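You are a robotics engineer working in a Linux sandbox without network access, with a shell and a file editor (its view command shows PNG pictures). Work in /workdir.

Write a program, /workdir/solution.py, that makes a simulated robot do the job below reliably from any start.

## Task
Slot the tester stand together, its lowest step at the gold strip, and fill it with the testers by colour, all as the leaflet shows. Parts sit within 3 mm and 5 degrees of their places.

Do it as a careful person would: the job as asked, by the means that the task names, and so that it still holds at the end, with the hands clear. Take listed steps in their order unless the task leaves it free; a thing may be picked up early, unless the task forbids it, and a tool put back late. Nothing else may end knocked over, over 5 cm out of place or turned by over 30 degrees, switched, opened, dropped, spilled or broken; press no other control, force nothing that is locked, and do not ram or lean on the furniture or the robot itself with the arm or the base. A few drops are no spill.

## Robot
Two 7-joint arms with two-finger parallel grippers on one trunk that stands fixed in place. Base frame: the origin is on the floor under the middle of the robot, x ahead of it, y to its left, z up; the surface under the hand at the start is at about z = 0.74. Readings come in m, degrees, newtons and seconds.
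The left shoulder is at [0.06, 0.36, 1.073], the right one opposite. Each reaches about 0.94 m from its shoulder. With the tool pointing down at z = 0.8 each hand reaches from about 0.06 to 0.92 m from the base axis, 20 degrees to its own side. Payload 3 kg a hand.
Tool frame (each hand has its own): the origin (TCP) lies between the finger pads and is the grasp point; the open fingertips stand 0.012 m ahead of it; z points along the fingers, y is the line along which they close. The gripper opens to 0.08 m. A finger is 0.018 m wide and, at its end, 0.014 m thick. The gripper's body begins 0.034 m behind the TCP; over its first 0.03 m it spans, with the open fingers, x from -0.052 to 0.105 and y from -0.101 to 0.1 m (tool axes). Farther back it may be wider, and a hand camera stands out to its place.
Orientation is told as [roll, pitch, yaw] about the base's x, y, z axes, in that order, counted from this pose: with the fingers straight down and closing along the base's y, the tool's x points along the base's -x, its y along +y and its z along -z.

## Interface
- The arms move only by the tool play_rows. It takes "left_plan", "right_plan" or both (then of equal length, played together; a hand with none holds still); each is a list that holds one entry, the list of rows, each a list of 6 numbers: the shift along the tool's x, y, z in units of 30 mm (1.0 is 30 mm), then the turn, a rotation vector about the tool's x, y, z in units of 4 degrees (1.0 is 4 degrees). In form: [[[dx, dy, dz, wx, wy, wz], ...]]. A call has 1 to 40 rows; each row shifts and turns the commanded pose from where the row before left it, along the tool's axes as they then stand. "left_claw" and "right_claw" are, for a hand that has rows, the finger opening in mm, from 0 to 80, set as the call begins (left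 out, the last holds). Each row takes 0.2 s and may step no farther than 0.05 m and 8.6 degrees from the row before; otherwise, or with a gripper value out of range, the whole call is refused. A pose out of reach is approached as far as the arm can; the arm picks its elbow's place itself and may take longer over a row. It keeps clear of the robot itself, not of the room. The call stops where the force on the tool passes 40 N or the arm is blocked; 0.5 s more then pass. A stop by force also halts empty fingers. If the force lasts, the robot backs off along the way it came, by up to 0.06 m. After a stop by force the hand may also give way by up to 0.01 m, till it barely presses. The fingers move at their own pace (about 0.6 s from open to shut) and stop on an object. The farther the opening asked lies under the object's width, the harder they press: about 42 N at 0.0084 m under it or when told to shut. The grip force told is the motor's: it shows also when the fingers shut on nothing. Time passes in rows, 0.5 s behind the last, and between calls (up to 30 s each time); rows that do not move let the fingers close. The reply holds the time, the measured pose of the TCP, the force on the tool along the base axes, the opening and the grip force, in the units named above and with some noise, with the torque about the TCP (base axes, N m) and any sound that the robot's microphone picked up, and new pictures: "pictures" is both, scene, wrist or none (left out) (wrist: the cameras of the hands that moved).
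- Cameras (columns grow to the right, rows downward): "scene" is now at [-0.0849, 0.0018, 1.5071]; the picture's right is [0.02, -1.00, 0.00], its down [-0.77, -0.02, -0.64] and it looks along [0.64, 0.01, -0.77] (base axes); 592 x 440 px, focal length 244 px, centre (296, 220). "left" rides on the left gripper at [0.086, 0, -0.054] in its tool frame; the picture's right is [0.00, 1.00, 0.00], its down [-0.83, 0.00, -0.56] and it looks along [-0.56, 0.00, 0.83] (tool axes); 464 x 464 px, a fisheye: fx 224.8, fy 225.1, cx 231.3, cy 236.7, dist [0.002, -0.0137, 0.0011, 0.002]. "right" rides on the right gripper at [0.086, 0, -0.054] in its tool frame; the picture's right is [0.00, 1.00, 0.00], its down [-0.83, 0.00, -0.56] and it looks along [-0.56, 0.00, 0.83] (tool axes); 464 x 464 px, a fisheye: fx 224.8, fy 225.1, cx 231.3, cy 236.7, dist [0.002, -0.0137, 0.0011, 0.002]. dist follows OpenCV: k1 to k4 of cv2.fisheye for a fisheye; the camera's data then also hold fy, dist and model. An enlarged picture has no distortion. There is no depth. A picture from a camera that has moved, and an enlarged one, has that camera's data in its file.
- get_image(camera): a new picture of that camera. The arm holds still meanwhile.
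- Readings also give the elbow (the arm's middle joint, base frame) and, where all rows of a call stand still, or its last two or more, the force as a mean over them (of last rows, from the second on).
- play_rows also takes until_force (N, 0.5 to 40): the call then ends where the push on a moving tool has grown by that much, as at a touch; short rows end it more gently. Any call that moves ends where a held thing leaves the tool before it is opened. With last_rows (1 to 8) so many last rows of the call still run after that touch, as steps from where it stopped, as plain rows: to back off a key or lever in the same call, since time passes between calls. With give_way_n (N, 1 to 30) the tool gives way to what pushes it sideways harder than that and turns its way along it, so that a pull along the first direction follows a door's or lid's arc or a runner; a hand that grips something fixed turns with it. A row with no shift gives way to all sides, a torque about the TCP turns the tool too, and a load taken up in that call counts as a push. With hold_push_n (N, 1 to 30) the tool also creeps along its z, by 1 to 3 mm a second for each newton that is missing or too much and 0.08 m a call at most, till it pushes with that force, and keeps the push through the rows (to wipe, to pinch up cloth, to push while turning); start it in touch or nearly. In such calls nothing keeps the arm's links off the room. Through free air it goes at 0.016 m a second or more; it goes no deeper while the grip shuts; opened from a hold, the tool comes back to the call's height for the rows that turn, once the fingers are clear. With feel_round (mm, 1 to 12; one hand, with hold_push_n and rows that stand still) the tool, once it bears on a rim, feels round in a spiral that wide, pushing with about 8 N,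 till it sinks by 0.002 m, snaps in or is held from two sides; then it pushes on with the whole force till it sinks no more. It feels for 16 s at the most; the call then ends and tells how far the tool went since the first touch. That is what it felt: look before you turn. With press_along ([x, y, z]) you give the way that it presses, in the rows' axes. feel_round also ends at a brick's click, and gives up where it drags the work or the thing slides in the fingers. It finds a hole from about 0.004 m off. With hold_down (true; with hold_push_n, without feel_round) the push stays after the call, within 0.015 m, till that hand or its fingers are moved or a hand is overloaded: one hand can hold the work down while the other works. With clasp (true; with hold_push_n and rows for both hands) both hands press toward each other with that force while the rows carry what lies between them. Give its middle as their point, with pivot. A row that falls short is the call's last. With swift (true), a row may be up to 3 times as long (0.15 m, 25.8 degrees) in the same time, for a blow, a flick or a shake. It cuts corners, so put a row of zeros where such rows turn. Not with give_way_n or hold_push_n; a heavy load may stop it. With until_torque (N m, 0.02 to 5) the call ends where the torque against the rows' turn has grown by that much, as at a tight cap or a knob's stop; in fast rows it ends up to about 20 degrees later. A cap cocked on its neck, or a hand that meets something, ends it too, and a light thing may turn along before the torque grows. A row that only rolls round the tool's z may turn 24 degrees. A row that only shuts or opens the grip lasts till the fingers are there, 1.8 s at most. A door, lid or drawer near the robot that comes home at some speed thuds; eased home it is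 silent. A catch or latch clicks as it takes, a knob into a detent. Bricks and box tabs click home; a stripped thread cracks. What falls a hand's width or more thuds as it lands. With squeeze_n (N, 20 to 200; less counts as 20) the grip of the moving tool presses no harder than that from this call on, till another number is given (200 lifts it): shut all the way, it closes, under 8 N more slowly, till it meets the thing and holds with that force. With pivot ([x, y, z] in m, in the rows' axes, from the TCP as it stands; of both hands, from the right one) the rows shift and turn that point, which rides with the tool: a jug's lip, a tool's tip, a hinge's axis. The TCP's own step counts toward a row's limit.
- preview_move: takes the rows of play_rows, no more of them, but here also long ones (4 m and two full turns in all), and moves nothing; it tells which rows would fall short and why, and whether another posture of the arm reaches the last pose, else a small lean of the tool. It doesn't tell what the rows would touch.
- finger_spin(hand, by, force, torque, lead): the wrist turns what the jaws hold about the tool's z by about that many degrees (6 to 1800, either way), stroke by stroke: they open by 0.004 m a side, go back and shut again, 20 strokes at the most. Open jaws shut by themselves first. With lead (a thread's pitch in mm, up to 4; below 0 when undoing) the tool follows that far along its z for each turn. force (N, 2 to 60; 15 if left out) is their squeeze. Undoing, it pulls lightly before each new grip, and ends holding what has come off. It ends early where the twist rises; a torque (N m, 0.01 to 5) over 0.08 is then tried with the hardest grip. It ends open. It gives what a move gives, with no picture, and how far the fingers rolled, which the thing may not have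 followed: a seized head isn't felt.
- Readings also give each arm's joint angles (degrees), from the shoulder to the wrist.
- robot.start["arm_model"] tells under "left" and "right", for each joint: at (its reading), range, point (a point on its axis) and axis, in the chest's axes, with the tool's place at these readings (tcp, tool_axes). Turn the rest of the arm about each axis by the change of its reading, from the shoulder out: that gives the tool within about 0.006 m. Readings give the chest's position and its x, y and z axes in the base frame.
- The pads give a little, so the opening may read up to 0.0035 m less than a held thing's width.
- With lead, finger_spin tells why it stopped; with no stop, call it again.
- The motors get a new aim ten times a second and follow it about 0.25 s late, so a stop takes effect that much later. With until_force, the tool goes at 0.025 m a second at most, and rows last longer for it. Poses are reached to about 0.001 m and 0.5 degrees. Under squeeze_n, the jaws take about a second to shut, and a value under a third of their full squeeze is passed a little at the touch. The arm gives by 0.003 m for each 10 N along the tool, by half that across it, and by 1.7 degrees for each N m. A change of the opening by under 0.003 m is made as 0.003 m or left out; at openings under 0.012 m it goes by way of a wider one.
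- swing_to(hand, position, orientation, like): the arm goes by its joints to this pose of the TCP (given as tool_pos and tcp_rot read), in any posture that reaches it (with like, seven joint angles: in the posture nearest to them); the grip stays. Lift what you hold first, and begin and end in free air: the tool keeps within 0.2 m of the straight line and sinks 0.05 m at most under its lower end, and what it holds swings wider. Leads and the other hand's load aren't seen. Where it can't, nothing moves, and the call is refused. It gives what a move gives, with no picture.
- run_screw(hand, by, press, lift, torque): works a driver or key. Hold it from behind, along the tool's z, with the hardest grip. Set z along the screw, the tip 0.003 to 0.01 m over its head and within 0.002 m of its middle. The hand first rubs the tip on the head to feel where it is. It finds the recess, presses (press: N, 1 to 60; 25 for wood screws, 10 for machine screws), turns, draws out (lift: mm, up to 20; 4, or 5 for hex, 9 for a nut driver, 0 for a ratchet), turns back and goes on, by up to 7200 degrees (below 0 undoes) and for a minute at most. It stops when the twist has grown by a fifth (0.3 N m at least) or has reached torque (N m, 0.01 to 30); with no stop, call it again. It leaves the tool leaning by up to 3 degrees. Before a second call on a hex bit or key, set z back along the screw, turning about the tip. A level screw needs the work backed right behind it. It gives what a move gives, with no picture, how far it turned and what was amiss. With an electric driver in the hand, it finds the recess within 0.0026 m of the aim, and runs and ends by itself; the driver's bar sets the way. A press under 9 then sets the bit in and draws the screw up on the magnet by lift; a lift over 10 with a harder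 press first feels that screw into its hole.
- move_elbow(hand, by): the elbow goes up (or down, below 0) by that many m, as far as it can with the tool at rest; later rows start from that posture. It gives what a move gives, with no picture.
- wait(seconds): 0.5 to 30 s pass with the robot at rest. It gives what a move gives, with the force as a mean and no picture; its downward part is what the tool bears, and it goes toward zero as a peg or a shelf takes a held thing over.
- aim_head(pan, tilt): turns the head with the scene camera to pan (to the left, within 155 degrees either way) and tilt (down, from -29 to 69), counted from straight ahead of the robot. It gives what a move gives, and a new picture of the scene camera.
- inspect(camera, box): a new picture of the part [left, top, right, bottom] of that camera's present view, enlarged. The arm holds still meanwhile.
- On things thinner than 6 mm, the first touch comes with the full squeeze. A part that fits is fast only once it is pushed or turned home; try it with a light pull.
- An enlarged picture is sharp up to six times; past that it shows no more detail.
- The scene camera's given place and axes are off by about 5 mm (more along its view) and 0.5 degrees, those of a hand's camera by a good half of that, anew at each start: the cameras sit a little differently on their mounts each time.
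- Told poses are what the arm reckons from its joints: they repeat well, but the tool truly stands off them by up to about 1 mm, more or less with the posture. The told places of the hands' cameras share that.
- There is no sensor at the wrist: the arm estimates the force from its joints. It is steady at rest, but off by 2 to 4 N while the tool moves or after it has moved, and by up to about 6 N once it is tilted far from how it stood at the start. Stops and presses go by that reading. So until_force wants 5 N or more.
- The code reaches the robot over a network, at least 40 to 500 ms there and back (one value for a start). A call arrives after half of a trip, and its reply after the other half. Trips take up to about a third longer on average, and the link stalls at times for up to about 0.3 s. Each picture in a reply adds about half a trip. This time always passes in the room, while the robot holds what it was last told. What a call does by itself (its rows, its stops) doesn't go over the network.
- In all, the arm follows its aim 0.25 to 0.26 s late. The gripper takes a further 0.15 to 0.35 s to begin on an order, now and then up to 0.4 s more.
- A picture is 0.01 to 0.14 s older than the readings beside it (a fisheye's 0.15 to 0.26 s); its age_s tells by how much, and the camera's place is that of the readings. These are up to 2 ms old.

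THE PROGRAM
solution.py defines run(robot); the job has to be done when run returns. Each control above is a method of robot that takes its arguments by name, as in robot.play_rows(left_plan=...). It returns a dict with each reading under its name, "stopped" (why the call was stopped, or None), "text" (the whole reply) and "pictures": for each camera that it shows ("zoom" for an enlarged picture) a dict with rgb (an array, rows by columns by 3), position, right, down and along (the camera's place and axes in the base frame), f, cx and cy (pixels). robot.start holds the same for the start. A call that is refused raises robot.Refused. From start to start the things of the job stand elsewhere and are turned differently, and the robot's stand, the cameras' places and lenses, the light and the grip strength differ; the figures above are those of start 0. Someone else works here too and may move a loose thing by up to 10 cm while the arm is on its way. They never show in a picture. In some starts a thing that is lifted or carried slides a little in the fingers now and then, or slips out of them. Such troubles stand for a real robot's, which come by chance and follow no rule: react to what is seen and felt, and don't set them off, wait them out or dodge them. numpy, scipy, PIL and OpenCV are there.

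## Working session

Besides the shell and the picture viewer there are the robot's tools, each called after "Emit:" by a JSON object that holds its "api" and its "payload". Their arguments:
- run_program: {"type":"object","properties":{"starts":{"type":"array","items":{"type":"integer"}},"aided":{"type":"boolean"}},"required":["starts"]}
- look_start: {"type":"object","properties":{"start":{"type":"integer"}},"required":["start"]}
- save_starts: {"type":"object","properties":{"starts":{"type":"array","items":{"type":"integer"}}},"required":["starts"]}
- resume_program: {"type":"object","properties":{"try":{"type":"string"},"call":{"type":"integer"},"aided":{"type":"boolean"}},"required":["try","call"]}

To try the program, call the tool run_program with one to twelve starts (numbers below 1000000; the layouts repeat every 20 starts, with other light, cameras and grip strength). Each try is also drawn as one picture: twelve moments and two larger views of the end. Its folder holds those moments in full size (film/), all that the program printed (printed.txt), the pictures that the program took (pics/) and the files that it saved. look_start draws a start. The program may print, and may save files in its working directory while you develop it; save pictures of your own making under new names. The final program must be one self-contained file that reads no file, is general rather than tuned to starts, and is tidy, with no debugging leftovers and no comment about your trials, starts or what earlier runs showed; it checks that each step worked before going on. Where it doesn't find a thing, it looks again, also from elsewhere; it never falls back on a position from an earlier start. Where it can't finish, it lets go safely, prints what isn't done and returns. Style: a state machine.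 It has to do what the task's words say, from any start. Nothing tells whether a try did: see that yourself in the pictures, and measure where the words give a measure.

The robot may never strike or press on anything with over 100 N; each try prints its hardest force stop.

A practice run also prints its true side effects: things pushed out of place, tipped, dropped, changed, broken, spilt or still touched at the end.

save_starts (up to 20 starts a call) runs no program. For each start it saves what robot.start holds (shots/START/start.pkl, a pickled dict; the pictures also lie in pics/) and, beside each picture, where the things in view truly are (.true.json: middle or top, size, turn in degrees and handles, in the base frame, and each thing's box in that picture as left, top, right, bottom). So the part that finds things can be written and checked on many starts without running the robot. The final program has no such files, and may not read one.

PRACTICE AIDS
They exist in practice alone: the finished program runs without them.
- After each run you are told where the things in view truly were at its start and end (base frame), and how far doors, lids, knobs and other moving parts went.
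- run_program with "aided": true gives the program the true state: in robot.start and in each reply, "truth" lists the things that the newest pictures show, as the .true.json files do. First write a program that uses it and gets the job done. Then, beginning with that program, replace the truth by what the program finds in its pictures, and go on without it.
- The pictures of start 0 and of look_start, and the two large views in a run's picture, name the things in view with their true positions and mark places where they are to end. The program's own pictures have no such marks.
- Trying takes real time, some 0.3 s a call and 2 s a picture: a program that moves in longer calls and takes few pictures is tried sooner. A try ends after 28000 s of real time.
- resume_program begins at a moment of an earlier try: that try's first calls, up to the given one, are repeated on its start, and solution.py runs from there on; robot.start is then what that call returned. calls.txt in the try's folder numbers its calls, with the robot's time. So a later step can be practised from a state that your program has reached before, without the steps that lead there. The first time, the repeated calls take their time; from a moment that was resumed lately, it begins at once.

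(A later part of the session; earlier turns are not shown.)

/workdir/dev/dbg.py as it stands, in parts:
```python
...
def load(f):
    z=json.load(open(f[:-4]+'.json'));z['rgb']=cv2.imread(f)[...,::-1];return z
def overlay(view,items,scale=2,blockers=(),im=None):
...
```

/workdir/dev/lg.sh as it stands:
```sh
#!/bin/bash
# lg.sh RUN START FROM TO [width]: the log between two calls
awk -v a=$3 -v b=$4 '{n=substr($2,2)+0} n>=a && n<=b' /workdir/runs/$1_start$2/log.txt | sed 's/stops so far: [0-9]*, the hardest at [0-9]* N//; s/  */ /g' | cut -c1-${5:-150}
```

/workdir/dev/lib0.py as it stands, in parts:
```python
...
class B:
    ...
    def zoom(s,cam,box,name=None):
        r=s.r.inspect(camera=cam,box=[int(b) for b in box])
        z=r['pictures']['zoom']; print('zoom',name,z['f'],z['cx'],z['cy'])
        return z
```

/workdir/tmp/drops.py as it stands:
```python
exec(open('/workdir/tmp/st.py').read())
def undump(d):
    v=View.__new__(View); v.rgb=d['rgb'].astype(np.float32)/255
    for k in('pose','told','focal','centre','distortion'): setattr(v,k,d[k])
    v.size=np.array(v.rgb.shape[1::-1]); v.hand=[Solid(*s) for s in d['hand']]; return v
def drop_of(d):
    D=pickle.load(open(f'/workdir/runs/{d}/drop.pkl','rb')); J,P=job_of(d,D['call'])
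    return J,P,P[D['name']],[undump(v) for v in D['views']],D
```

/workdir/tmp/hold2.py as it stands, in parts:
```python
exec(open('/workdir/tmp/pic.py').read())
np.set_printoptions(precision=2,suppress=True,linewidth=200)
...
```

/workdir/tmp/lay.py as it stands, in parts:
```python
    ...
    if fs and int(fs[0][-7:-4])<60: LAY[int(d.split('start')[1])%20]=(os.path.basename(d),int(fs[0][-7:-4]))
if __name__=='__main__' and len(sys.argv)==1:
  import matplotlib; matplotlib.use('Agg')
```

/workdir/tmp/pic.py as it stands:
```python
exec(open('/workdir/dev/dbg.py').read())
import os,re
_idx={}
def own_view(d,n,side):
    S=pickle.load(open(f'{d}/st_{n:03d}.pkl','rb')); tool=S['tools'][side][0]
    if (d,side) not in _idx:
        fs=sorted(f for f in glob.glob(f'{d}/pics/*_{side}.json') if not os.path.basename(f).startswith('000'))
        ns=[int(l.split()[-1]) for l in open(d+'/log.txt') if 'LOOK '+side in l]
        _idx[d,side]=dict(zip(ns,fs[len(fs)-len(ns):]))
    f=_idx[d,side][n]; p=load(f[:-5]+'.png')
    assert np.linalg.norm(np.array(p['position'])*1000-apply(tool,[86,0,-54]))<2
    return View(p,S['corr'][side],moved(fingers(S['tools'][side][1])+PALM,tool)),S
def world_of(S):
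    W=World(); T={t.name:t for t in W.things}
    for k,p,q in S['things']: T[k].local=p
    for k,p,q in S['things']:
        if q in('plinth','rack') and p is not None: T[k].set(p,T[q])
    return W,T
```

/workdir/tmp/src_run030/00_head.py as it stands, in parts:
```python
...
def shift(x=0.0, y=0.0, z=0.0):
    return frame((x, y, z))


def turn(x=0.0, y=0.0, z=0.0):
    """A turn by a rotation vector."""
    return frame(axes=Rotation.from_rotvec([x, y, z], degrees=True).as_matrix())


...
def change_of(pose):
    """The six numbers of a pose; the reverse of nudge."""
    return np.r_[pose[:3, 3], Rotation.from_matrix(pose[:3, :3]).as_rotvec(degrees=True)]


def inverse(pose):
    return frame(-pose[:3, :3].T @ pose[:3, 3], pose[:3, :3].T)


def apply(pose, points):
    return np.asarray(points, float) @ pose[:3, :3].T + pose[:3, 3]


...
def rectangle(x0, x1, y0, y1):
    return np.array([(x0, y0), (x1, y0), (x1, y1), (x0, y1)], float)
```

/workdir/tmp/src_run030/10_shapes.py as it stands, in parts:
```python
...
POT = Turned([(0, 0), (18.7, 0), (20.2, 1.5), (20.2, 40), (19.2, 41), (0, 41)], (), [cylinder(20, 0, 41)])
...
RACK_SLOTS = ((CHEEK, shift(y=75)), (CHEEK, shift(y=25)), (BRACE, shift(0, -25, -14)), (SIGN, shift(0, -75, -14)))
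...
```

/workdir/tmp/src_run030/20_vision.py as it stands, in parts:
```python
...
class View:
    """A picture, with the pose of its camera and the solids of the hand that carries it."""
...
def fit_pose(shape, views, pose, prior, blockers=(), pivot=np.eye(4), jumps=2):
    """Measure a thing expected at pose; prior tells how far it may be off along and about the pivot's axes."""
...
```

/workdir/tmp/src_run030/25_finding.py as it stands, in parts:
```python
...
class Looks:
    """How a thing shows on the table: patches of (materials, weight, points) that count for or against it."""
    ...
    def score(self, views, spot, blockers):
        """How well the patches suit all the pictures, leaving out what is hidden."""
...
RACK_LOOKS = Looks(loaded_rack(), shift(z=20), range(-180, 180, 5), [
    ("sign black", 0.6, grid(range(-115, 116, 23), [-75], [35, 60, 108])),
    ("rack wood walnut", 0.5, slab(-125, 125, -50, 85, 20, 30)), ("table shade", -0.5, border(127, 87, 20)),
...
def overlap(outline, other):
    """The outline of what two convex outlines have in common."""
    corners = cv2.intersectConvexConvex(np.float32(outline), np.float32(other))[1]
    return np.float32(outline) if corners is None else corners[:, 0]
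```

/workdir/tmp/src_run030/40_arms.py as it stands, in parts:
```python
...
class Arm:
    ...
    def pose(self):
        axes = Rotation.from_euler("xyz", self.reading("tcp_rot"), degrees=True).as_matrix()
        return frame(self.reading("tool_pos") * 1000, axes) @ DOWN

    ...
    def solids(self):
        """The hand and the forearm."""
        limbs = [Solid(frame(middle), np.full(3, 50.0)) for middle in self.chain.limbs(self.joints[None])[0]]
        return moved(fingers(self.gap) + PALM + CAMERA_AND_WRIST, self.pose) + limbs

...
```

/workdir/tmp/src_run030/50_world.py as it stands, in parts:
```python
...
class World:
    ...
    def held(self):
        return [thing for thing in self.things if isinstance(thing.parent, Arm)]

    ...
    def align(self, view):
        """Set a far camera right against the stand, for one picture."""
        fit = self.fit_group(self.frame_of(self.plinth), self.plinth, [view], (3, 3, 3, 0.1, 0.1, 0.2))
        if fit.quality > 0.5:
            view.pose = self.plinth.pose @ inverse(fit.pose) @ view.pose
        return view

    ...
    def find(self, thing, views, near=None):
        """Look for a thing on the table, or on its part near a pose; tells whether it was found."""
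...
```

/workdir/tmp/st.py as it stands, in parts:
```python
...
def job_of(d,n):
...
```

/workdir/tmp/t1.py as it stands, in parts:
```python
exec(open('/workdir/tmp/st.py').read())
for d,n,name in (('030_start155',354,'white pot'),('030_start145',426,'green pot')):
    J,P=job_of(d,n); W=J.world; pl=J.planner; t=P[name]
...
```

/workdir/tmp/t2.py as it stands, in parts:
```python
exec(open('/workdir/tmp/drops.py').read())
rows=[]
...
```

View /workdir/tmp/m.png

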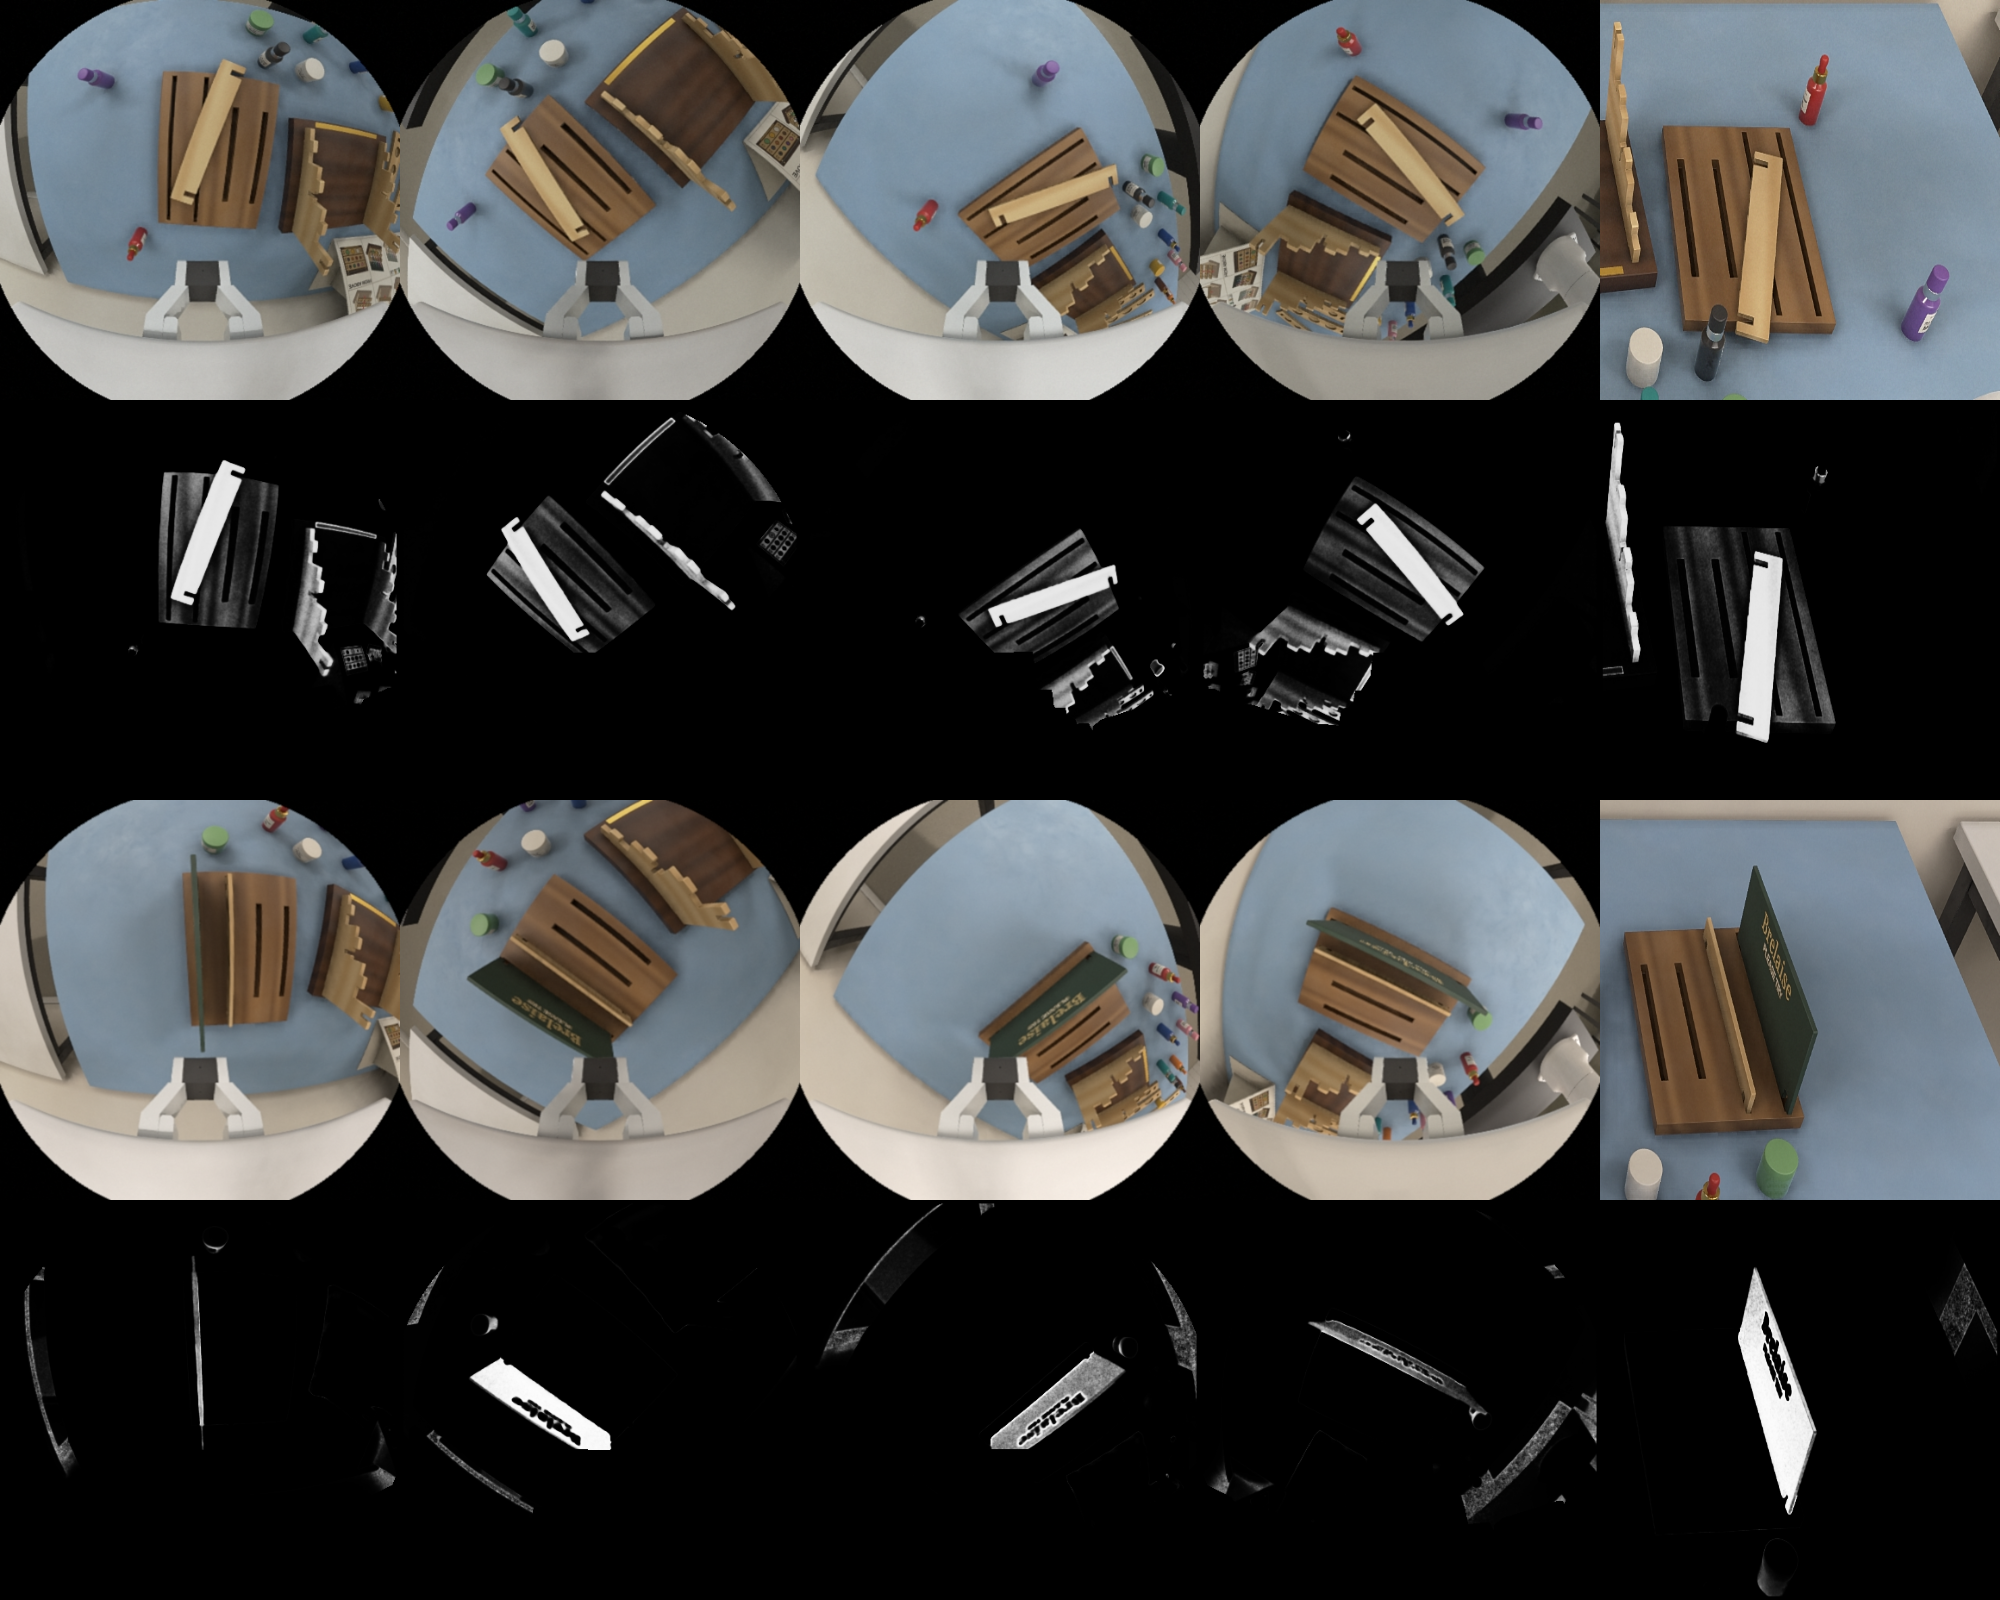

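```bash
cd /workdir && cat > tmp/t3.py <<'EOF'
exec(open('/workdir/tmp/drops.py').read())
import time
def board_looks(shape, materials):
    """A board that has fallen on the table or on the rack: on its lower edge, or flat on either face."""
    points, faces = shape.samples[:, 0], shape.samples[:, 2:]
    rim = np.abs(faces[:, 1, 1]) > 0.9
    outline, outward = points[rim][::7] * (1, 0, 1), faces[rim, 0][::7]
    thickness, foot = points[:, 1].max(), points[:, 2].min()
    tops = outline[outward[:, 2] > 0.9]
    looks = []
    for level in (0, 20):
        rest = shift(z=level - foot)
        beside = np.r_[tops + (0, 10, 0), tops - (0, 10, 0)]
        looks += [Looks(shape, rest, range(0, 360, 2), [(materials, 1.2, apply(rest, tops)), (materials, -0.7, apply(rest, beside))])]
        for side in (90, -90):
            rest = shift(z=level + thickness) @ turn(x=side)
            looks += [Looks(shape, rest, range(0, 360, 4), [(materials, weight, apply(rest, outline + off * outward).round(1))
                                                             for weight, off in ((1, -6), (-0.8, 8))])]
    return looks
if __name__=='__main__':
  for s in (208,205,200,202,203,204,211,212,214,215,217,218):
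    d='031_start%d'%s
    J,P,t,views,D=drop_of(d); W=J.world; t0=time.time()
    views=views[1:3]+[W.align(views[4])]
    blockers=W.solids(W.held())
    slot=W.rack.pose@RACK_SLOTS[W.racked.index(t)][1]
    starts=[('slot%d'%a,slot@shift(a,0,7*(a!=0))@turn(y=-np.sign(a)*3.5)) for a in (0,-15,15)]+[('seat',W.plinth.pose@t.seat)]
    area=overlap(W.table,rectangle(-200,200,-200,200)+D['spot'][:2,3])
    for i,lk in enumerate(board_looks(t.shape,'sign black' if t is W.sign else 'wood')):
        starts+=[('looks%d m%.2f'%(i,m),p) for m,p in lk.find(views,blockers,area,count=1)[:1]]
    t1=time.time()
    res=[]
    for n,p in starts:
        f=fit_pose(t.shape,views,p,(8,2,4,3,3,1),blockers,jumps=3); res.append((f.quality,f.count,n,change_of(inverse(slot)@f.pose)))
    print(d,t.name,'%.1f %.1f s'%(t1-t0,time.time()-t1))
    for r in sorted(res,key=lambda r:-r[0])[:5]: print('    q %.2f %d %s'%r[:3],r[3])
EOF
python3 tmp/t3.py
```

```text
031_start208 cross brace 1.3 0.9 s
    q 0.27 462 slot0 [-3.5  0.4 -1.3 -4.6 -1.9  0.8]
    q 0.25 481 slot-15 [-4.4  1.2  1.8 -5.4 -0.1  0.1]
    q 0.21 492 slot15 [13.3  1.1  3.  -6.6  0.6 -0.4]
    q 0.20 379 seat [ 18.1 309.1  31.8   1.3   5.2 -81.9]
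031_start205 header sign 1.5 1.0 s
    q 0.69 543 slot-15 [-7.7 -3.1  8.4 -0.7  3.1  0.3]
    q 0.69 542 slot0 [-7.6 -3.   8.4 -0.6  3.1  0.3]
    q 0.68 542 slot15 [-7.6 -3.1  8.4 -0.7  3.1  0.3]
    q 0.68 543 looks3 m0.25 [  -7.6   -3.1    8.4   -4.9   -1.1 -179.6]
    q 0.26 197 seat [ 78.7 342.2 115.8   2.2  -0.1 -99.3]
031_start200 left cheek 1.9 1.3 s
    q 0.73 846 slot0 [-1.8 -0.1 -0.3 -0.1 -0.1 -0.1]
    q 0.73 845 slot15 [-1.7 -0.1 -0.3 -0.1 -0.1 -0.1]
    q 0.73 846 slot-15 [-1.8 -0.1 -0.2 -0.1 -0.  -0.1]
    q 0.25 534 looks0 m0.10 [166.8 -15.6  -4.7   3.4  -0.5 167. ]
    q 0.25 547 looks3 m0.14 [134.4  -8.2  14.2  -0.7   0.1 167. ]
031_start202 right cheek 1.9 1.3 s
    q 0.67 812 slot15 [-1.  -0.8 -0.1 -0.4 -0.2 -0.3]
    q 0.67 811 slot-15 [-1.2 -0.7 -0.1 -0.4 -0.1 -0.3]
    q 0.67 811 slot0 [-1.1 -0.8 -0.1 -0.4 -0.1 -0.3]
    q 0.36 918 looks3 m0.16 [-1.6 -0.2 14.1 -0.1  0.6 -0.4]
    q 0.24 519 looks0 m0.07 [156.8 -20.   -4.2   1.9  -0.1 161.5]
031_start203 left cheek 1.4 1.0 s
    q 0.73 888 slot-15 [-0.4 -0.1  0.4 -0.1 -0.   0. ]
    q 0.72 888 slot0 [-0.3 -0.1  0.3 -0.1 -0.1  0. ]
    q 0.72 888 slot15 [-0.3 -0.1  0.3 -0.1 -0.1  0. ]
    q 0.27 623 seat [  8.4  81.8   3.4   4.6  -3.4 172.8]
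    q 0.25 609 looks3 m0.10 [118.1  -3.3  17.7   7.9  -0.1 170.4]
031_start204 header sign 1.2 0.7 s
    q 0.85 486 slot0 [-0.9 -2.1  0.4 -0.3 -0.2 -0. ]
    q 0.85 486 slot-15 [-0.9 -2.1  0.4 -0.3 -0.2 -0. ]
    q 0.84 486 slot15 [-0.9 -2.1  0.4 -0.3 -0.2 -0. ]
    q 0.54 641 looks3 m0.30 [-1.2 -1.4 13.5 -1.  -0.6  0.4]
    q 0.31 161 seat [ 39.2 370.3 116.1   4.5   0.6 -87.4]
031_start211 left cheek 1.2 0.9 s
    q 0.52 826 slot0 [-2.   0.2  0.1 -0.1  0.1  0.1]
    q 0.51 822 slot-15 [-2.1  0.3  0.4 -0.1  0.2  0. ]
    q 0.51 826 slot15 [-1.9  0.2  0.1 -0.1 -0.   0.1]
    q 0.30 766 looks3 m0.13 [  58.     0.7   14.4    7.6    0.  -179.8]
    q 0.20 295 seat [ -3.5 288.7  12.3   0.2   0.4  -0.4]
031_start212 header sign 1.4 1.0 s
    q 0.93 479 slot15 [-1.5 -0.9 -0.5 -0.4  0.1 -0.2]
    q 0.92 479 slot0 [-1.6 -0.8 -0.5 -0.3  0.1 -0.2]
    q 0.92 479 slot-15 [-1.6 -0.8 -0.5 -0.3  0.1 -0.2]
    q 0.37 662 looks3 m0.21 [-23.1   0.3  13.4  -3.8  -0.8   0.3]
    q 0.26 145 seat [ 70.5 343.9 118.9  -4.9   2.2 -88.4]
031_start214 header sign 1.8 1.3 s
    q 0.95 481 slot0 [-0.9 -1.2  0.1  3.8 -0.1  0.1]
    q 0.95 481 slot-15 [-0.9 -1.2  0.1  3.8 -0.1  0.1]
    q 0.95 481 slot15 [-0.9 -1.3  0.1  3.8 -0.1  0.1]
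    q 0.95 480 looks0 m0.10 [-0.7 -1.6  0.   3.6 -0.1  0.1]
    q 0.50 510 looks3 m0.27 [-1.3 -3.4  8.3 -0.5 -0.3  0.1]
031_start215 left cheek 1.1 0.8 s
    q 0.68 836 slot0 [ 0.8 -0.6  0.2 -0.  -0.1  0. ]
    q 0.68 836 slot-15 [ 0.7 -0.6  0.2 -0.  -0.   0. ]
    q 0.68 837 slot15 [ 0.9 -0.6  0.2 -0.  -0.1  0. ]
    q 0.33 529 seat [-164.   164.3    1.8    5.3   13.2  108.4]
031_start217 right cheek 1.5 1.1 s
    q 0.69 765 slot0 [ 0.3 -0.9  0.1 -0.3 -0.3 -0.1]
    q 0.69 766 slot15 [ 0.3 -0.9  0.2 -0.3 -0.4 -0.1]
    q 0.68 765 slot-15 [ 0.2 -0.9  0.1 -0.3 -0.3 -0.1]
    q 0.38 880 looks3 m0.12 [-1.  -0.3 14.4 -0.   0.6 -0.3]
    q 0.23 496 looks0 m0.12 [139.6 -25.1   0.8  -1.2   0.2 159.9]
031_start218 left cheek 1.5 1.0 s
    q 0.68 853 slot0 [-1.7 -1.3  0.3 -0.1  0.1 -0. ]
    q 0.68 853 slot-15 [-1.8 -1.3  0.4 -0.1  0.2 -0. ]
    q 0.68 850 slot15 [-1.6 -1.3  0.4 -0.1  0.1  0. ]
    q 0.23 368 seat [ 51.8 318.5   2.1   3.1   1.9  -6. ]
    q 0.16 434 looks3 m0.10 [138.4  -9.2  10.5  -3.1  -1.  163.9]
```

```bash
cd /workdir && cp -r src tmp/src_ctx10 && cat > tmp/t4.py <<'EOF'
exec(open('/workdir/tmp/st.py').read())
import os
exec(open('/workdir/tmp/pic.py').read().split('\n',1)[1])
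J,P=job_of('030_start155',20); W=J.world
views=[View(load(f'/workdir/runs/030_start155/pics/00{k}_zoom.png'),J.scene_correction) for k in (5,6)]
t=P['white pot']; b=W.solids([t])
for lk in (t.looks,t.fallen):
    for m,p in lk.find(views,b,W.table):
        spot=p@inverse(lk.rest); f=fit_pose(t.shape,views,p,(1,1,0,0,0,0),b,jumps=0)
        print('%.2f'%m,p[:3,3],'score %.2f q %.2f'%(lk.score(views,spot,b),f.quality),f.count)
    print()
cv2.imwrite('/workdir/tmp/m.png',np.hstack([cv2.resize(overlay(v,[(POT,t.pose,(0,0,255))],2),(900,700)) for v in views]))
v,S=own_view('/workdir/runs/030_start155',151,'left')
for lk in (t.looks,t.fallen):
    for m,p in lk.find([v],b,W.table):
        spot=p@inverse(lk.rest); f=fit_pose(t.shape,[v],p,(1,1,0,0,0,0),b,jumps=0)
        print('%.2f'%m,p[:3,3],'score %.2f q %.2f'%(lk.score([v],spot,b),f.quality),f.count)
EOF
python3 tmp/t4.py; grep -h -B3 "LYING" runs/*/log.txt | grep -E "LYING|fit (POT|SPRAY|DROPPER) pr 5 " | cut -c1-110 | tail -40
```

```text
0.16 [639.9 439.  740. ] score 0.54 q 0.22 116
0.10 [751.4 153.3 740. ] score -0.11 q 0.33 34
0.07 [ 307.5 -647.   740. ] score 0.41 q 0.13 116
0.00 [867.4 120.2 740. ] score 0.27 q 0.02 186

0.42 [640.2 420.1 760.2] score 1.23 q 0.29 116
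0.27 [ 249.1 -421.2  760.2] score 0.79 q 0.23 112
0.22 [ 317.2 -641.1  760.2] score 1.07 q 0.18 114
0.10 [ 835.2 -736.4  760.2] score 1.19 q 0.09 114

0.02 [646.  456.5 740. ] score 0.69 q 0.03 80
504.9 #270    find orange dropper True [377.4 139.8 753.8 -71. ] LYING 
516.8 #273       fit DROPPER pr 5 d [ 0.6 -1.8 -0.   0.  -0.   0.6] q 0.71 180 1.0
516.8 #273       fit DROPPER pr 5 d [-4.9 -2.4 -0.   0.   0.  -4. ] q 0.24 148 1.0
516.8 #273       fit DROPPER pr 5 d [ 3.3 -0.3 -0.   0.  -0.   0.7] q 0.21 182 1.0
516.8 #273    find orange dropper True [378.4 138.9 753.8 -71.4] LYING near
542.1 #287       fit DROPPER pr 5 d [-1.4 -0.2 -0.   0.   0.  -1.5] q 0.73 142 1.0
542.1 #287       fit DROPPER pr 5 d [ 7.3 10.5  0.  -0.   0.  -2.6] q 0.20 160 0.9
542.1 #287       fit DROPPER pr 5 d [ 5.3 -0.9 -0.   0.  -0.  -0.3] q 0.25 158 0.9
542.1 #287    find orange dropper True [406.1  52.2 753.8 150.5] LYING near
639.0 #363       fit POT pr 5 d [ 1.5 -0.6 -0.   0.   0.   5. ] q 0.67 83 0.8
639.0 #363       fit POT pr 5 d [ 7.5  8.1 -0.  -0.   0.  -1.1] q 0.22 90 0.8
639.0 #363       fit POT pr 5 d [ 0.1 -5.4 -0.   0.  -0.   0.7] q 0.18 93 0.9
639.0 #363    find green pot True [ 363.  -312.5  760.2 -179. ] LYING near
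 43.8 #20    find brown dropper True [460.5 207.1 753.8  19.7] LYING 
397.1 #199       fit SPRAY pr 5 d [-1.  -1.5 -0.   0.   0.  -1.7] q 0.44 134 1.0
397.1 #199       fit SPRAY pr 5 d [10.7 -4.7 -0.   0.   0.  -5.3] q 0.37 164 1.0
397.1 #199       fit SPRAY pr 5 d [-0.4  3.  -0.  -0.  -0.  -0.6] q 0.07 83 0.5
397.1 #199    find black spray True [ 298.7  265.4  753.8 -105.7] LYING near
548.1 #294       fit POT pr 5 d [ 4.5 -1.7 -0.  -0.  -0.   0. ] q 0.46 114 1.0
548.1 #294       fit POT pr 5 d [ -1.5 -17.    0.    0.    0.    1.2] q 0.33 112 1.0
548.1 #294       fit POT pr 5 d [-5.2 10.9  0.  -0.  -0.  -2.9] q 0.30 116 1.0
548.1 #294    find white pot True [ 279.1 -191.2  760.2  -78.8] LYING near
815.5 #449    find blue dropper True [672.7 -94.7 753.8   1.4] LYING 
261.0 #150       fit DROPPER pr 5 d [-1.2 -2.7  0.   0.   0.   3. ] q 0.29 183 1.0
261.0 #150       fit DROPPER pr 5 d [10.3 -3.6  0.  -0.  -0.  -6.6] q 0.62 131 1.0
261.0 #150       fit DROPPER pr 5 d [-5.7  2.8  0.  -0.  -0.  -1.4] q 0.28 179 1.0
261.0 #150    find brown dropper True [405.9 273.8 753.8 113.4] LYING near
838.7 #426       fit POT pr 5 d [-5.6 -7.5 -0.   0.  -0.  -8.6] q 0.89 108 1.0
838.7 #426       fit POT pr 5 d [ 2.4 -0.2  0.   0.   0.   0.7] q 0.23 114 1.0
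838.7 #426       fit POT pr 5 d [-11.7  -7.4   0.    0.    0.    2.8] q 0.24 114 1.0
838.7 #426    find green pot True [ 452.1 -255.1  760.2 -104.6] LYING near
 49.3 #20    find white pot True [640.2 420.1 760.2  56.8] LYING 
301.4 #151       fit POT pr 5 d [-1.4  6.  -0.  -0.  -0.   0. ] q 0.02 85 0.7
301.4 #151       fit POT pr 5 d [-1.   1.2  0.  -0.   0.  -0. ] q 0.17 116 1.0
301.4 #151       fit POT pr 5 d [ 4.6 15.3  0.  -0.   0.  -0.4] q 0.31 65 0.6
301.4 #151    find white pot True [ 679.6  308.1  760.2 -120.4] LYING near
```

View /workdir/tmp/m.png

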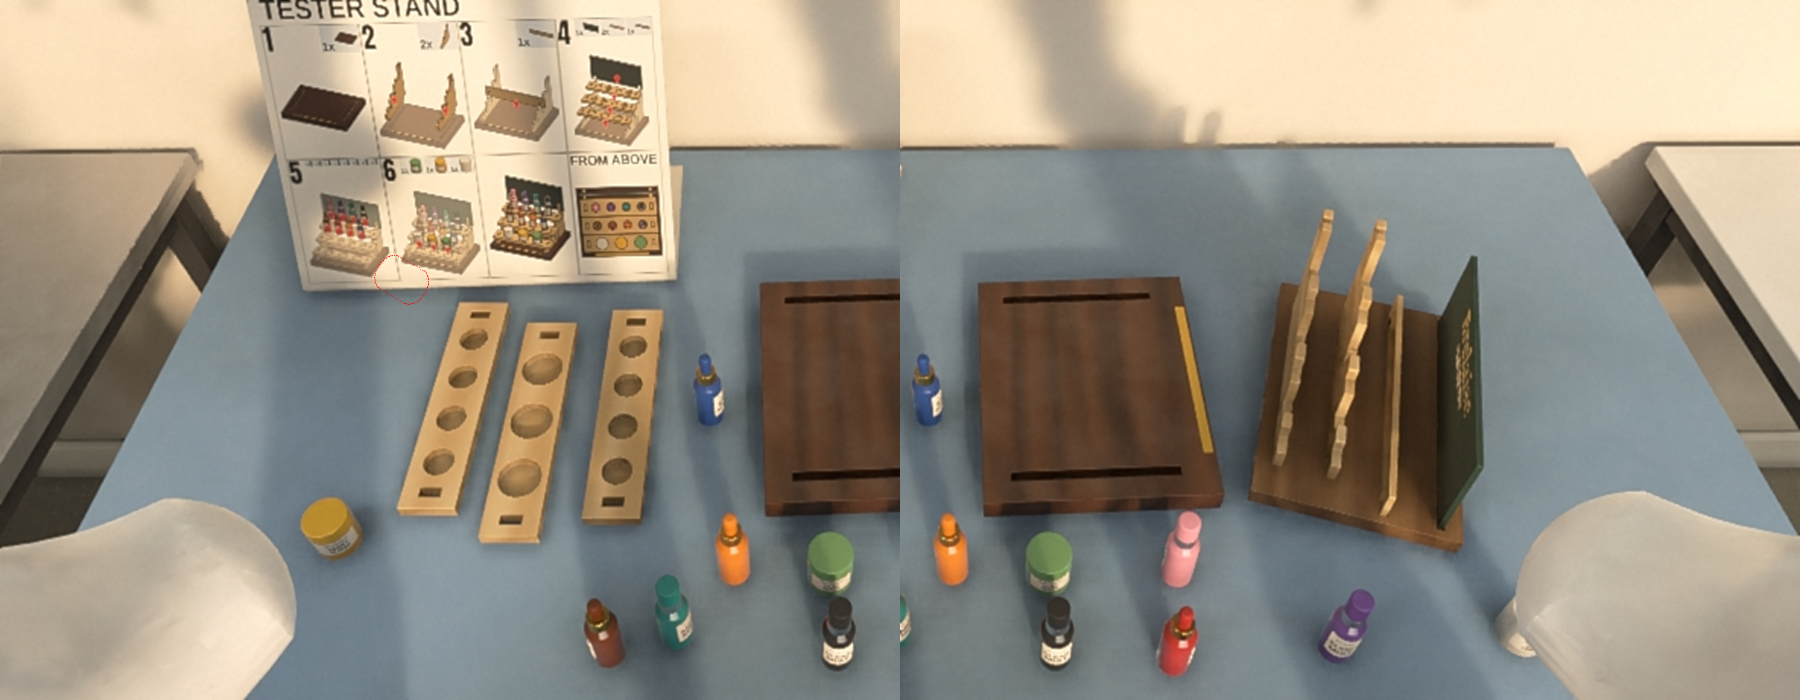

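```bash
cd /workdir && grep -H "LYING" runs/*/log.txt | sed 's|runs/||; s|/log.txt:| |; s/  */ /g' | cut -c1-110; echo; grep -H "find .* False" runs/02[2-9]*/log.txt runs/030*/log.txt | sed 's|runs/||; s|/log.txt:| |; s/  */ /g' | awk '{print $5,$6,$8}' | sort | uniq -c | sort -rn; dev/lg.sh 030 144 268 300 130 | grep -v "swing\|play_" | head -60
```

```text
021_start85 504.9 #270 find orange dropper True [377.4 139.8 753.8 -71. ] LYING 
021_start85 516.8 #273 find orange dropper True [378.4 138.9 753.8 -71.4] LYING near
021_start85 542.1 #287 find orange dropper True [406.1 52.2 753.8 150.5] LYING near
022_start126 639.0 #363 find green pot True [ 363. -312.5 760.2 -179. ] LYING near
022_start129 43.8 #20 find brown dropper True [460.5 207.1 753.8 19.7] LYING 
024_start131 397.1 #199 find black spray True [ 298.7 265.4 753.8 -105.7] LYING near
024_start137 548.1 #294 find white pot True [ 279.1 -191.2 760.2 -78.8] LYING near
026_start135 815.5 #449 find blue dropper True [672.7 -94.7 753.8 1.4] LYING 
030_start144 261.0 #150 find brown dropper True [405.9 273.8 753.8 113.4] LYING near
030_start145 838.7 #426 find green pot True [ 452.1 -255.1 760.2 -104.6] LYING near
030_start155 49.3 #20 find white pot True [640.2 420.1 760.2 56.8] LYING 
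030_start155 301.4 #151 find white pot True [ 679.6 308.1 760.2 -120.4] LYING near

     27 pink spray 
     13 black spray 
      4 pot shelf 
      4 plinth False 
      4 black spray near
      3 yellow pot near
      2 white pot 
      2 top shelf 
      2 orange dropper near
      2 brown dropper 
      1 rack False 
      1 pink spray near
      1 middle shelf near
466.9 #268 STATE check
468.5 #269 LOOK left 269
468.5 #269 fit group22 pr 5.0 d [-0.1 0. 0. 0. -0. 0. ] q 0.79 1091 0.7
468.5 #269 fit SPRAY pr 1.5 d [-1.1 -1.1 0.9 -0.3 0.8 -0. ] q 0.87 132 0.8
468.5 #269 SEATED teal spray q 0.87 h 0.9
468.5 #269 STATE choose
468.5 #269 STATE take black spray left turn 345 grip [0] seating True
476.1 #272 LOOK left 272
476.1 #272 fit SPRAY pr 5.0 d [ 8.5 -1. 0. -0. 0. 0. ] q 0.23 162 1.0
476.1 #272 fit SPRAY pr 5 d [-1.3 -0.2 0. -0. -0. -4.5] q 0.19 166 1.0
476.1 #272 fit SPRAY pr 5 d [-5.1 -4.8 0. 0. -0. 2.5] q 0.22 162 1.0
476.1 #272 fit SPRAY pr 5 d [ 2.4 6.1 0. -0. -0. 0.6] q 0.24 152 1.0
476.1 #272 find black spray False near
476.1 #272 STATE failed black spray
476.1 #272 STATE choose
476.1 #272 STATE search
476.1 #272 STATE look_for 
480.0 #276 find black spray False 
485.6 #278 LOOK right 278
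485.6 #278 fit SPRAY pr 5 d [-2.4 -1.2 0. 0. 0. 0. ] q 0.20 168 1.0
485.6 #278 find black spray False 
494.5 #281 LOOK left 281
494.5 #281 fit SPRAY pr 5 d [ 0.7 -1.4 0. 0. 0. 0. ] q 0.32 168 1.0
494.5 #281 fit SPRAY pr 5 d [ 1.2 10.2 0. -0. 0. 0. ] q 0.34 164 1.0
494.5 #281 fit SPRAY pr 5 d [-4.1 -2.2 -0. -0. -0. 0. ] q 0.19 166 1.0
494.5 #281 fit SPRAY pr 5 d [-1.3 -2.1 0. 0. 0. -2.5] q 0.31 168 1.0
494.5 #281 find black spray False 
503.6 #284 LOOK right 284
503.6 #284 fit SPRAY pr 5 d [-2.5 -2.8 0. -0. -0. 0. ] q 0.22 166 1.0
503.6 #284 fit SPRAY pr 5 d [ 1.6 -4.3 0. 0. 0. -0. ] q 0.19 166 1.0
503.6 #284 fit SPRAY pr 5 d [-7.2 -9.2 0. 0. -0. 0. ] q 0.15 168 1.0
503.6 #284 fit SPRAY pr 5 d [-2.6 -7.9 0. 0. 0. 5.8] q 0.22 166 1.0
503.6 #284 fit SPRAY pr 5 d [ 1.8 1.1 0. -0. 0. -6.3] q 0.21 166 1.0
503.6 #284 fit SPRAY pr 5 d [ 0.2 -11.7 0. 0. 0. 1.5] q 0.29 90 0.5
503.6 #284 find black spray False 
512.7 #287 LOOK left 287
512.7 #287 fit SPRAY pr 5 d [ 2.8 -1.2 -0. 0. -0. 0. ] q 0.36 168 1.0
512.7 #287 fit SPRAY pr 5 d [ 9.1 4.6 0. -0. -0. 0. ] q 0.40 146 0.9
512.7 #287 fit SPRAY pr 5 d [ 1.1 -0.9 -0. -0. 0. 0. ] q 0.29 170 1.0
512.7 #287 fit SPRAY pr 5 d [-1.4 -5.4 -0. 0. -0. 3.4] q 0.28 166 1.0
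512.7 #287 find black spray True [482.8 632.8 740. 0. ] 
512.7 #287 STATE choose
512.7 #287 STATE take black spray left turn 0 grip [0] seating True
517.4 #289 LOOK left 289
517.4 #289 fit SPRAY pr 5.0 d [ 4.4 6.9 -0. -0. 0. 0. ] q 0.29 162 1.0
517.4 #289 fit SPRAY pr 5 d [-1.5 1.2 0. 0. -0. -0. ] q 0.18 160 1.0
517.4 #289 fit SPRAY pr 5 d [-10.1 0.9 0. -0. -0. -0.8] q 0.21 148 1.0
517.4 #289 fit SPRAY pr 5 d [ 2. 8.2 -0. -0. -0. -0.6] q 0.13 164 1.0
517.4 #289 fit SPRAY pr 5 d [-0.6 -1.3 -0. 0. 0. -0.7] q 0.14 158 1.0
517.4 #289 find black spray False near
517.4 #289 STATE failed black spray
517.4 #289 STATE choose
517.4 #289 STATE search
517.4 #289 STATE look_for 
521.5 #293 find black spray True [ 414.2 -203.3 740. 0. ] 
521.5 #293 STATE choose
521.5 #293 STATE take black spray right turn 180 grip [0] seating True
527.5 #295 LOOK right 295
527.5 #295 fit SPRAY pr 5.0 d [ 0.4 0.7 0. 0. -0. 0. ] q 0.92 162 1.0
527.5 #295 fit DROPPER pr 5.0 d [-0.7 0.7 0. -0. -0. -0. ] q 0.87 182 1.0
```

```bash
cd /workdir && dev/lg.sh 030 144 19 32 130 | grep "find"; dev/lg.sh 030 144 150 150 130; grep "brown dropper" runs/030_start144/log.txt | head; cat > tmp/t5.py <<'EOF'
exec(open('/workdir/tmp/st.py').read())
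fs=sorted(glob.glob('/workdir/runs/030_start144/pics/*zoom.png'))
ims=[cv2.resize(cv2.imread(f),(800,620)) for f in fs[:2]]
a=cv2.resize(cv2.imread('/workdir/runs/030_start144/ov_150.jpg'),(800,800)); b=cv2.resize(cv2.imread('/workdir/runs/030_start144/ov_287.jpg'),(800,800))
cv2.imwrite('/workdir/tmp/m.png',np.vstack([np.hstack(ims),np.hstack([a,b])]))
EOF
python3 tmp/t5.py
```

```text
 44.9 #20 find rack True [ 629.7 -340.6 760. -1.5] 
 44.9 #20 find leaflet True [779.2 213.2 740. 1.1] 
 44.9 #20 find pot shelf True [605.2 214.8 740. 0. ] 
 44.9 #20 find middle shelf True [567.7 128.9 740. -2.3] 
 44.9 #20 find top shelf True [581.4 293.5 740. -1.8] 
 44.9 #20 find pink spray True [ 422.8 -296.7 740. 0. ] 
 44.9 #20 find purple spray True [ 351.8 -157.8 740. 0. ] 
 44.9 #20 find teal spray True [438.9 383.5 740. 0. ] 
 44.9 #20 find black spray False 
 44.9 #20 find brown dropper True [401. 285.6 740. 0. ] 
 44.9 #20 find red dropper True [ 405.9 -421.7 740. 0. ] 
 44.9 #20 find orange dropper True [ 328.6 -267.9 740. 0. ] 
 44.9 #20 find blue dropper True [372.4 99. 740. 0. ] 
 44.9 #20 find white pot True [422.5 -30.6 740. 0. ] 
 44.9 #20 find yellow pot True [354.5 161.9 740. 0. ] 
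 44.9 #20 find green pot True [ 345.8 -376.3 740. 0. ] 
 55.0 #22 find black spray False 
 64.7 #25 find black spray False 
 73.7 #28 find black spray False 
 82.5 #31 find black spray True [482.5 633.2 740. 0. ] 
261.0 #150 play_ r 3 {'right_claw': 35.0} [517.3 130.2 859.8] [ 0. 0.2 87.5] F [-0.3 -0.7 0.3] gap 34.8 
261.0 #150 LOOK right 150
261.0 #150 fit group1 pr 5.0 d [ 0.4 -0.1 0. 0. -0. -0. ] q 0.99 388 1.0
261.0 #150 fit group1 pr 5.0 d [ 0.8 -0.1 0. 0. -0. -0. ] q 0.94 266 0.7
261.0 #150 fit DROPPER pr 5.0 d [ 1.5 0.4 -0. 0. 0. 0. ] q 0.65 135 0.7
261.0 #150 fit DROPPER pr 5 d [ 1.2 -0.4 0. 0. -0. -0. ] q 0.16 182 1.0
261.0 #150 fit DROPPER pr 5 d [ 1.9 -6.3 -0. 0. -0. -0. ] q 0.16 182 1.0
261.0 #150 fit DROPPER pr 5 d [-1.2 -2.7 0. 0. 0. 3. ] q 0.29 183 1.0
261.0 #150 fit DROPPER pr 5 d [10.3 -3.6 0. -0. -0. -6.6] q 0.62 131 1.0
261.0 #150 fit DROPPER pr 5 d [-5.7 2.8 0. -0. -0. -1.4] q 0.28 179 1.0
261.0 #150 find brown dropper True [405.9 273.8 753.8 113.4] LYING near
261.0 #150 fit DROPPER pr 5.0 d [-0.2 -1.1 -0. 0. 0. 0. ] q 0.85 188 1.0
261.0 #150 fit POT pr 5.0 d [ 2.4 0.4 0. -0. -0. 0. ] q 0.78 51 0.4
261.0 #150 fit POT pr 5.0 d [-0.1 -0.5 -0. -0. 0. 0. ] q 0.80 114 1.0
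 44.9 #20    find brown dropper True [401.  285.6 740.    0. ]  
261.0 #150    find brown dropper True [405.9 273.8 753.8 113.4] LYING near
316.3 #181    find brown dropper True [399.5 284.1 740.    0. ]  near
550.5 #309 STATE take brown dropper left turn 195 grip [0] seating True
564.7 #316 STATE put brown dropper left turn 195 grip [0] seating True
579.9 #324    SLIDE brown dropper l True end-home [0.5 0.2 0.1] miss 0.1 fails 0
582.9 #326    SEATED brown dropper q 0.80 h -1.8
772.1 #435    SEATED brown dropper q 0.71 h -0.3
```

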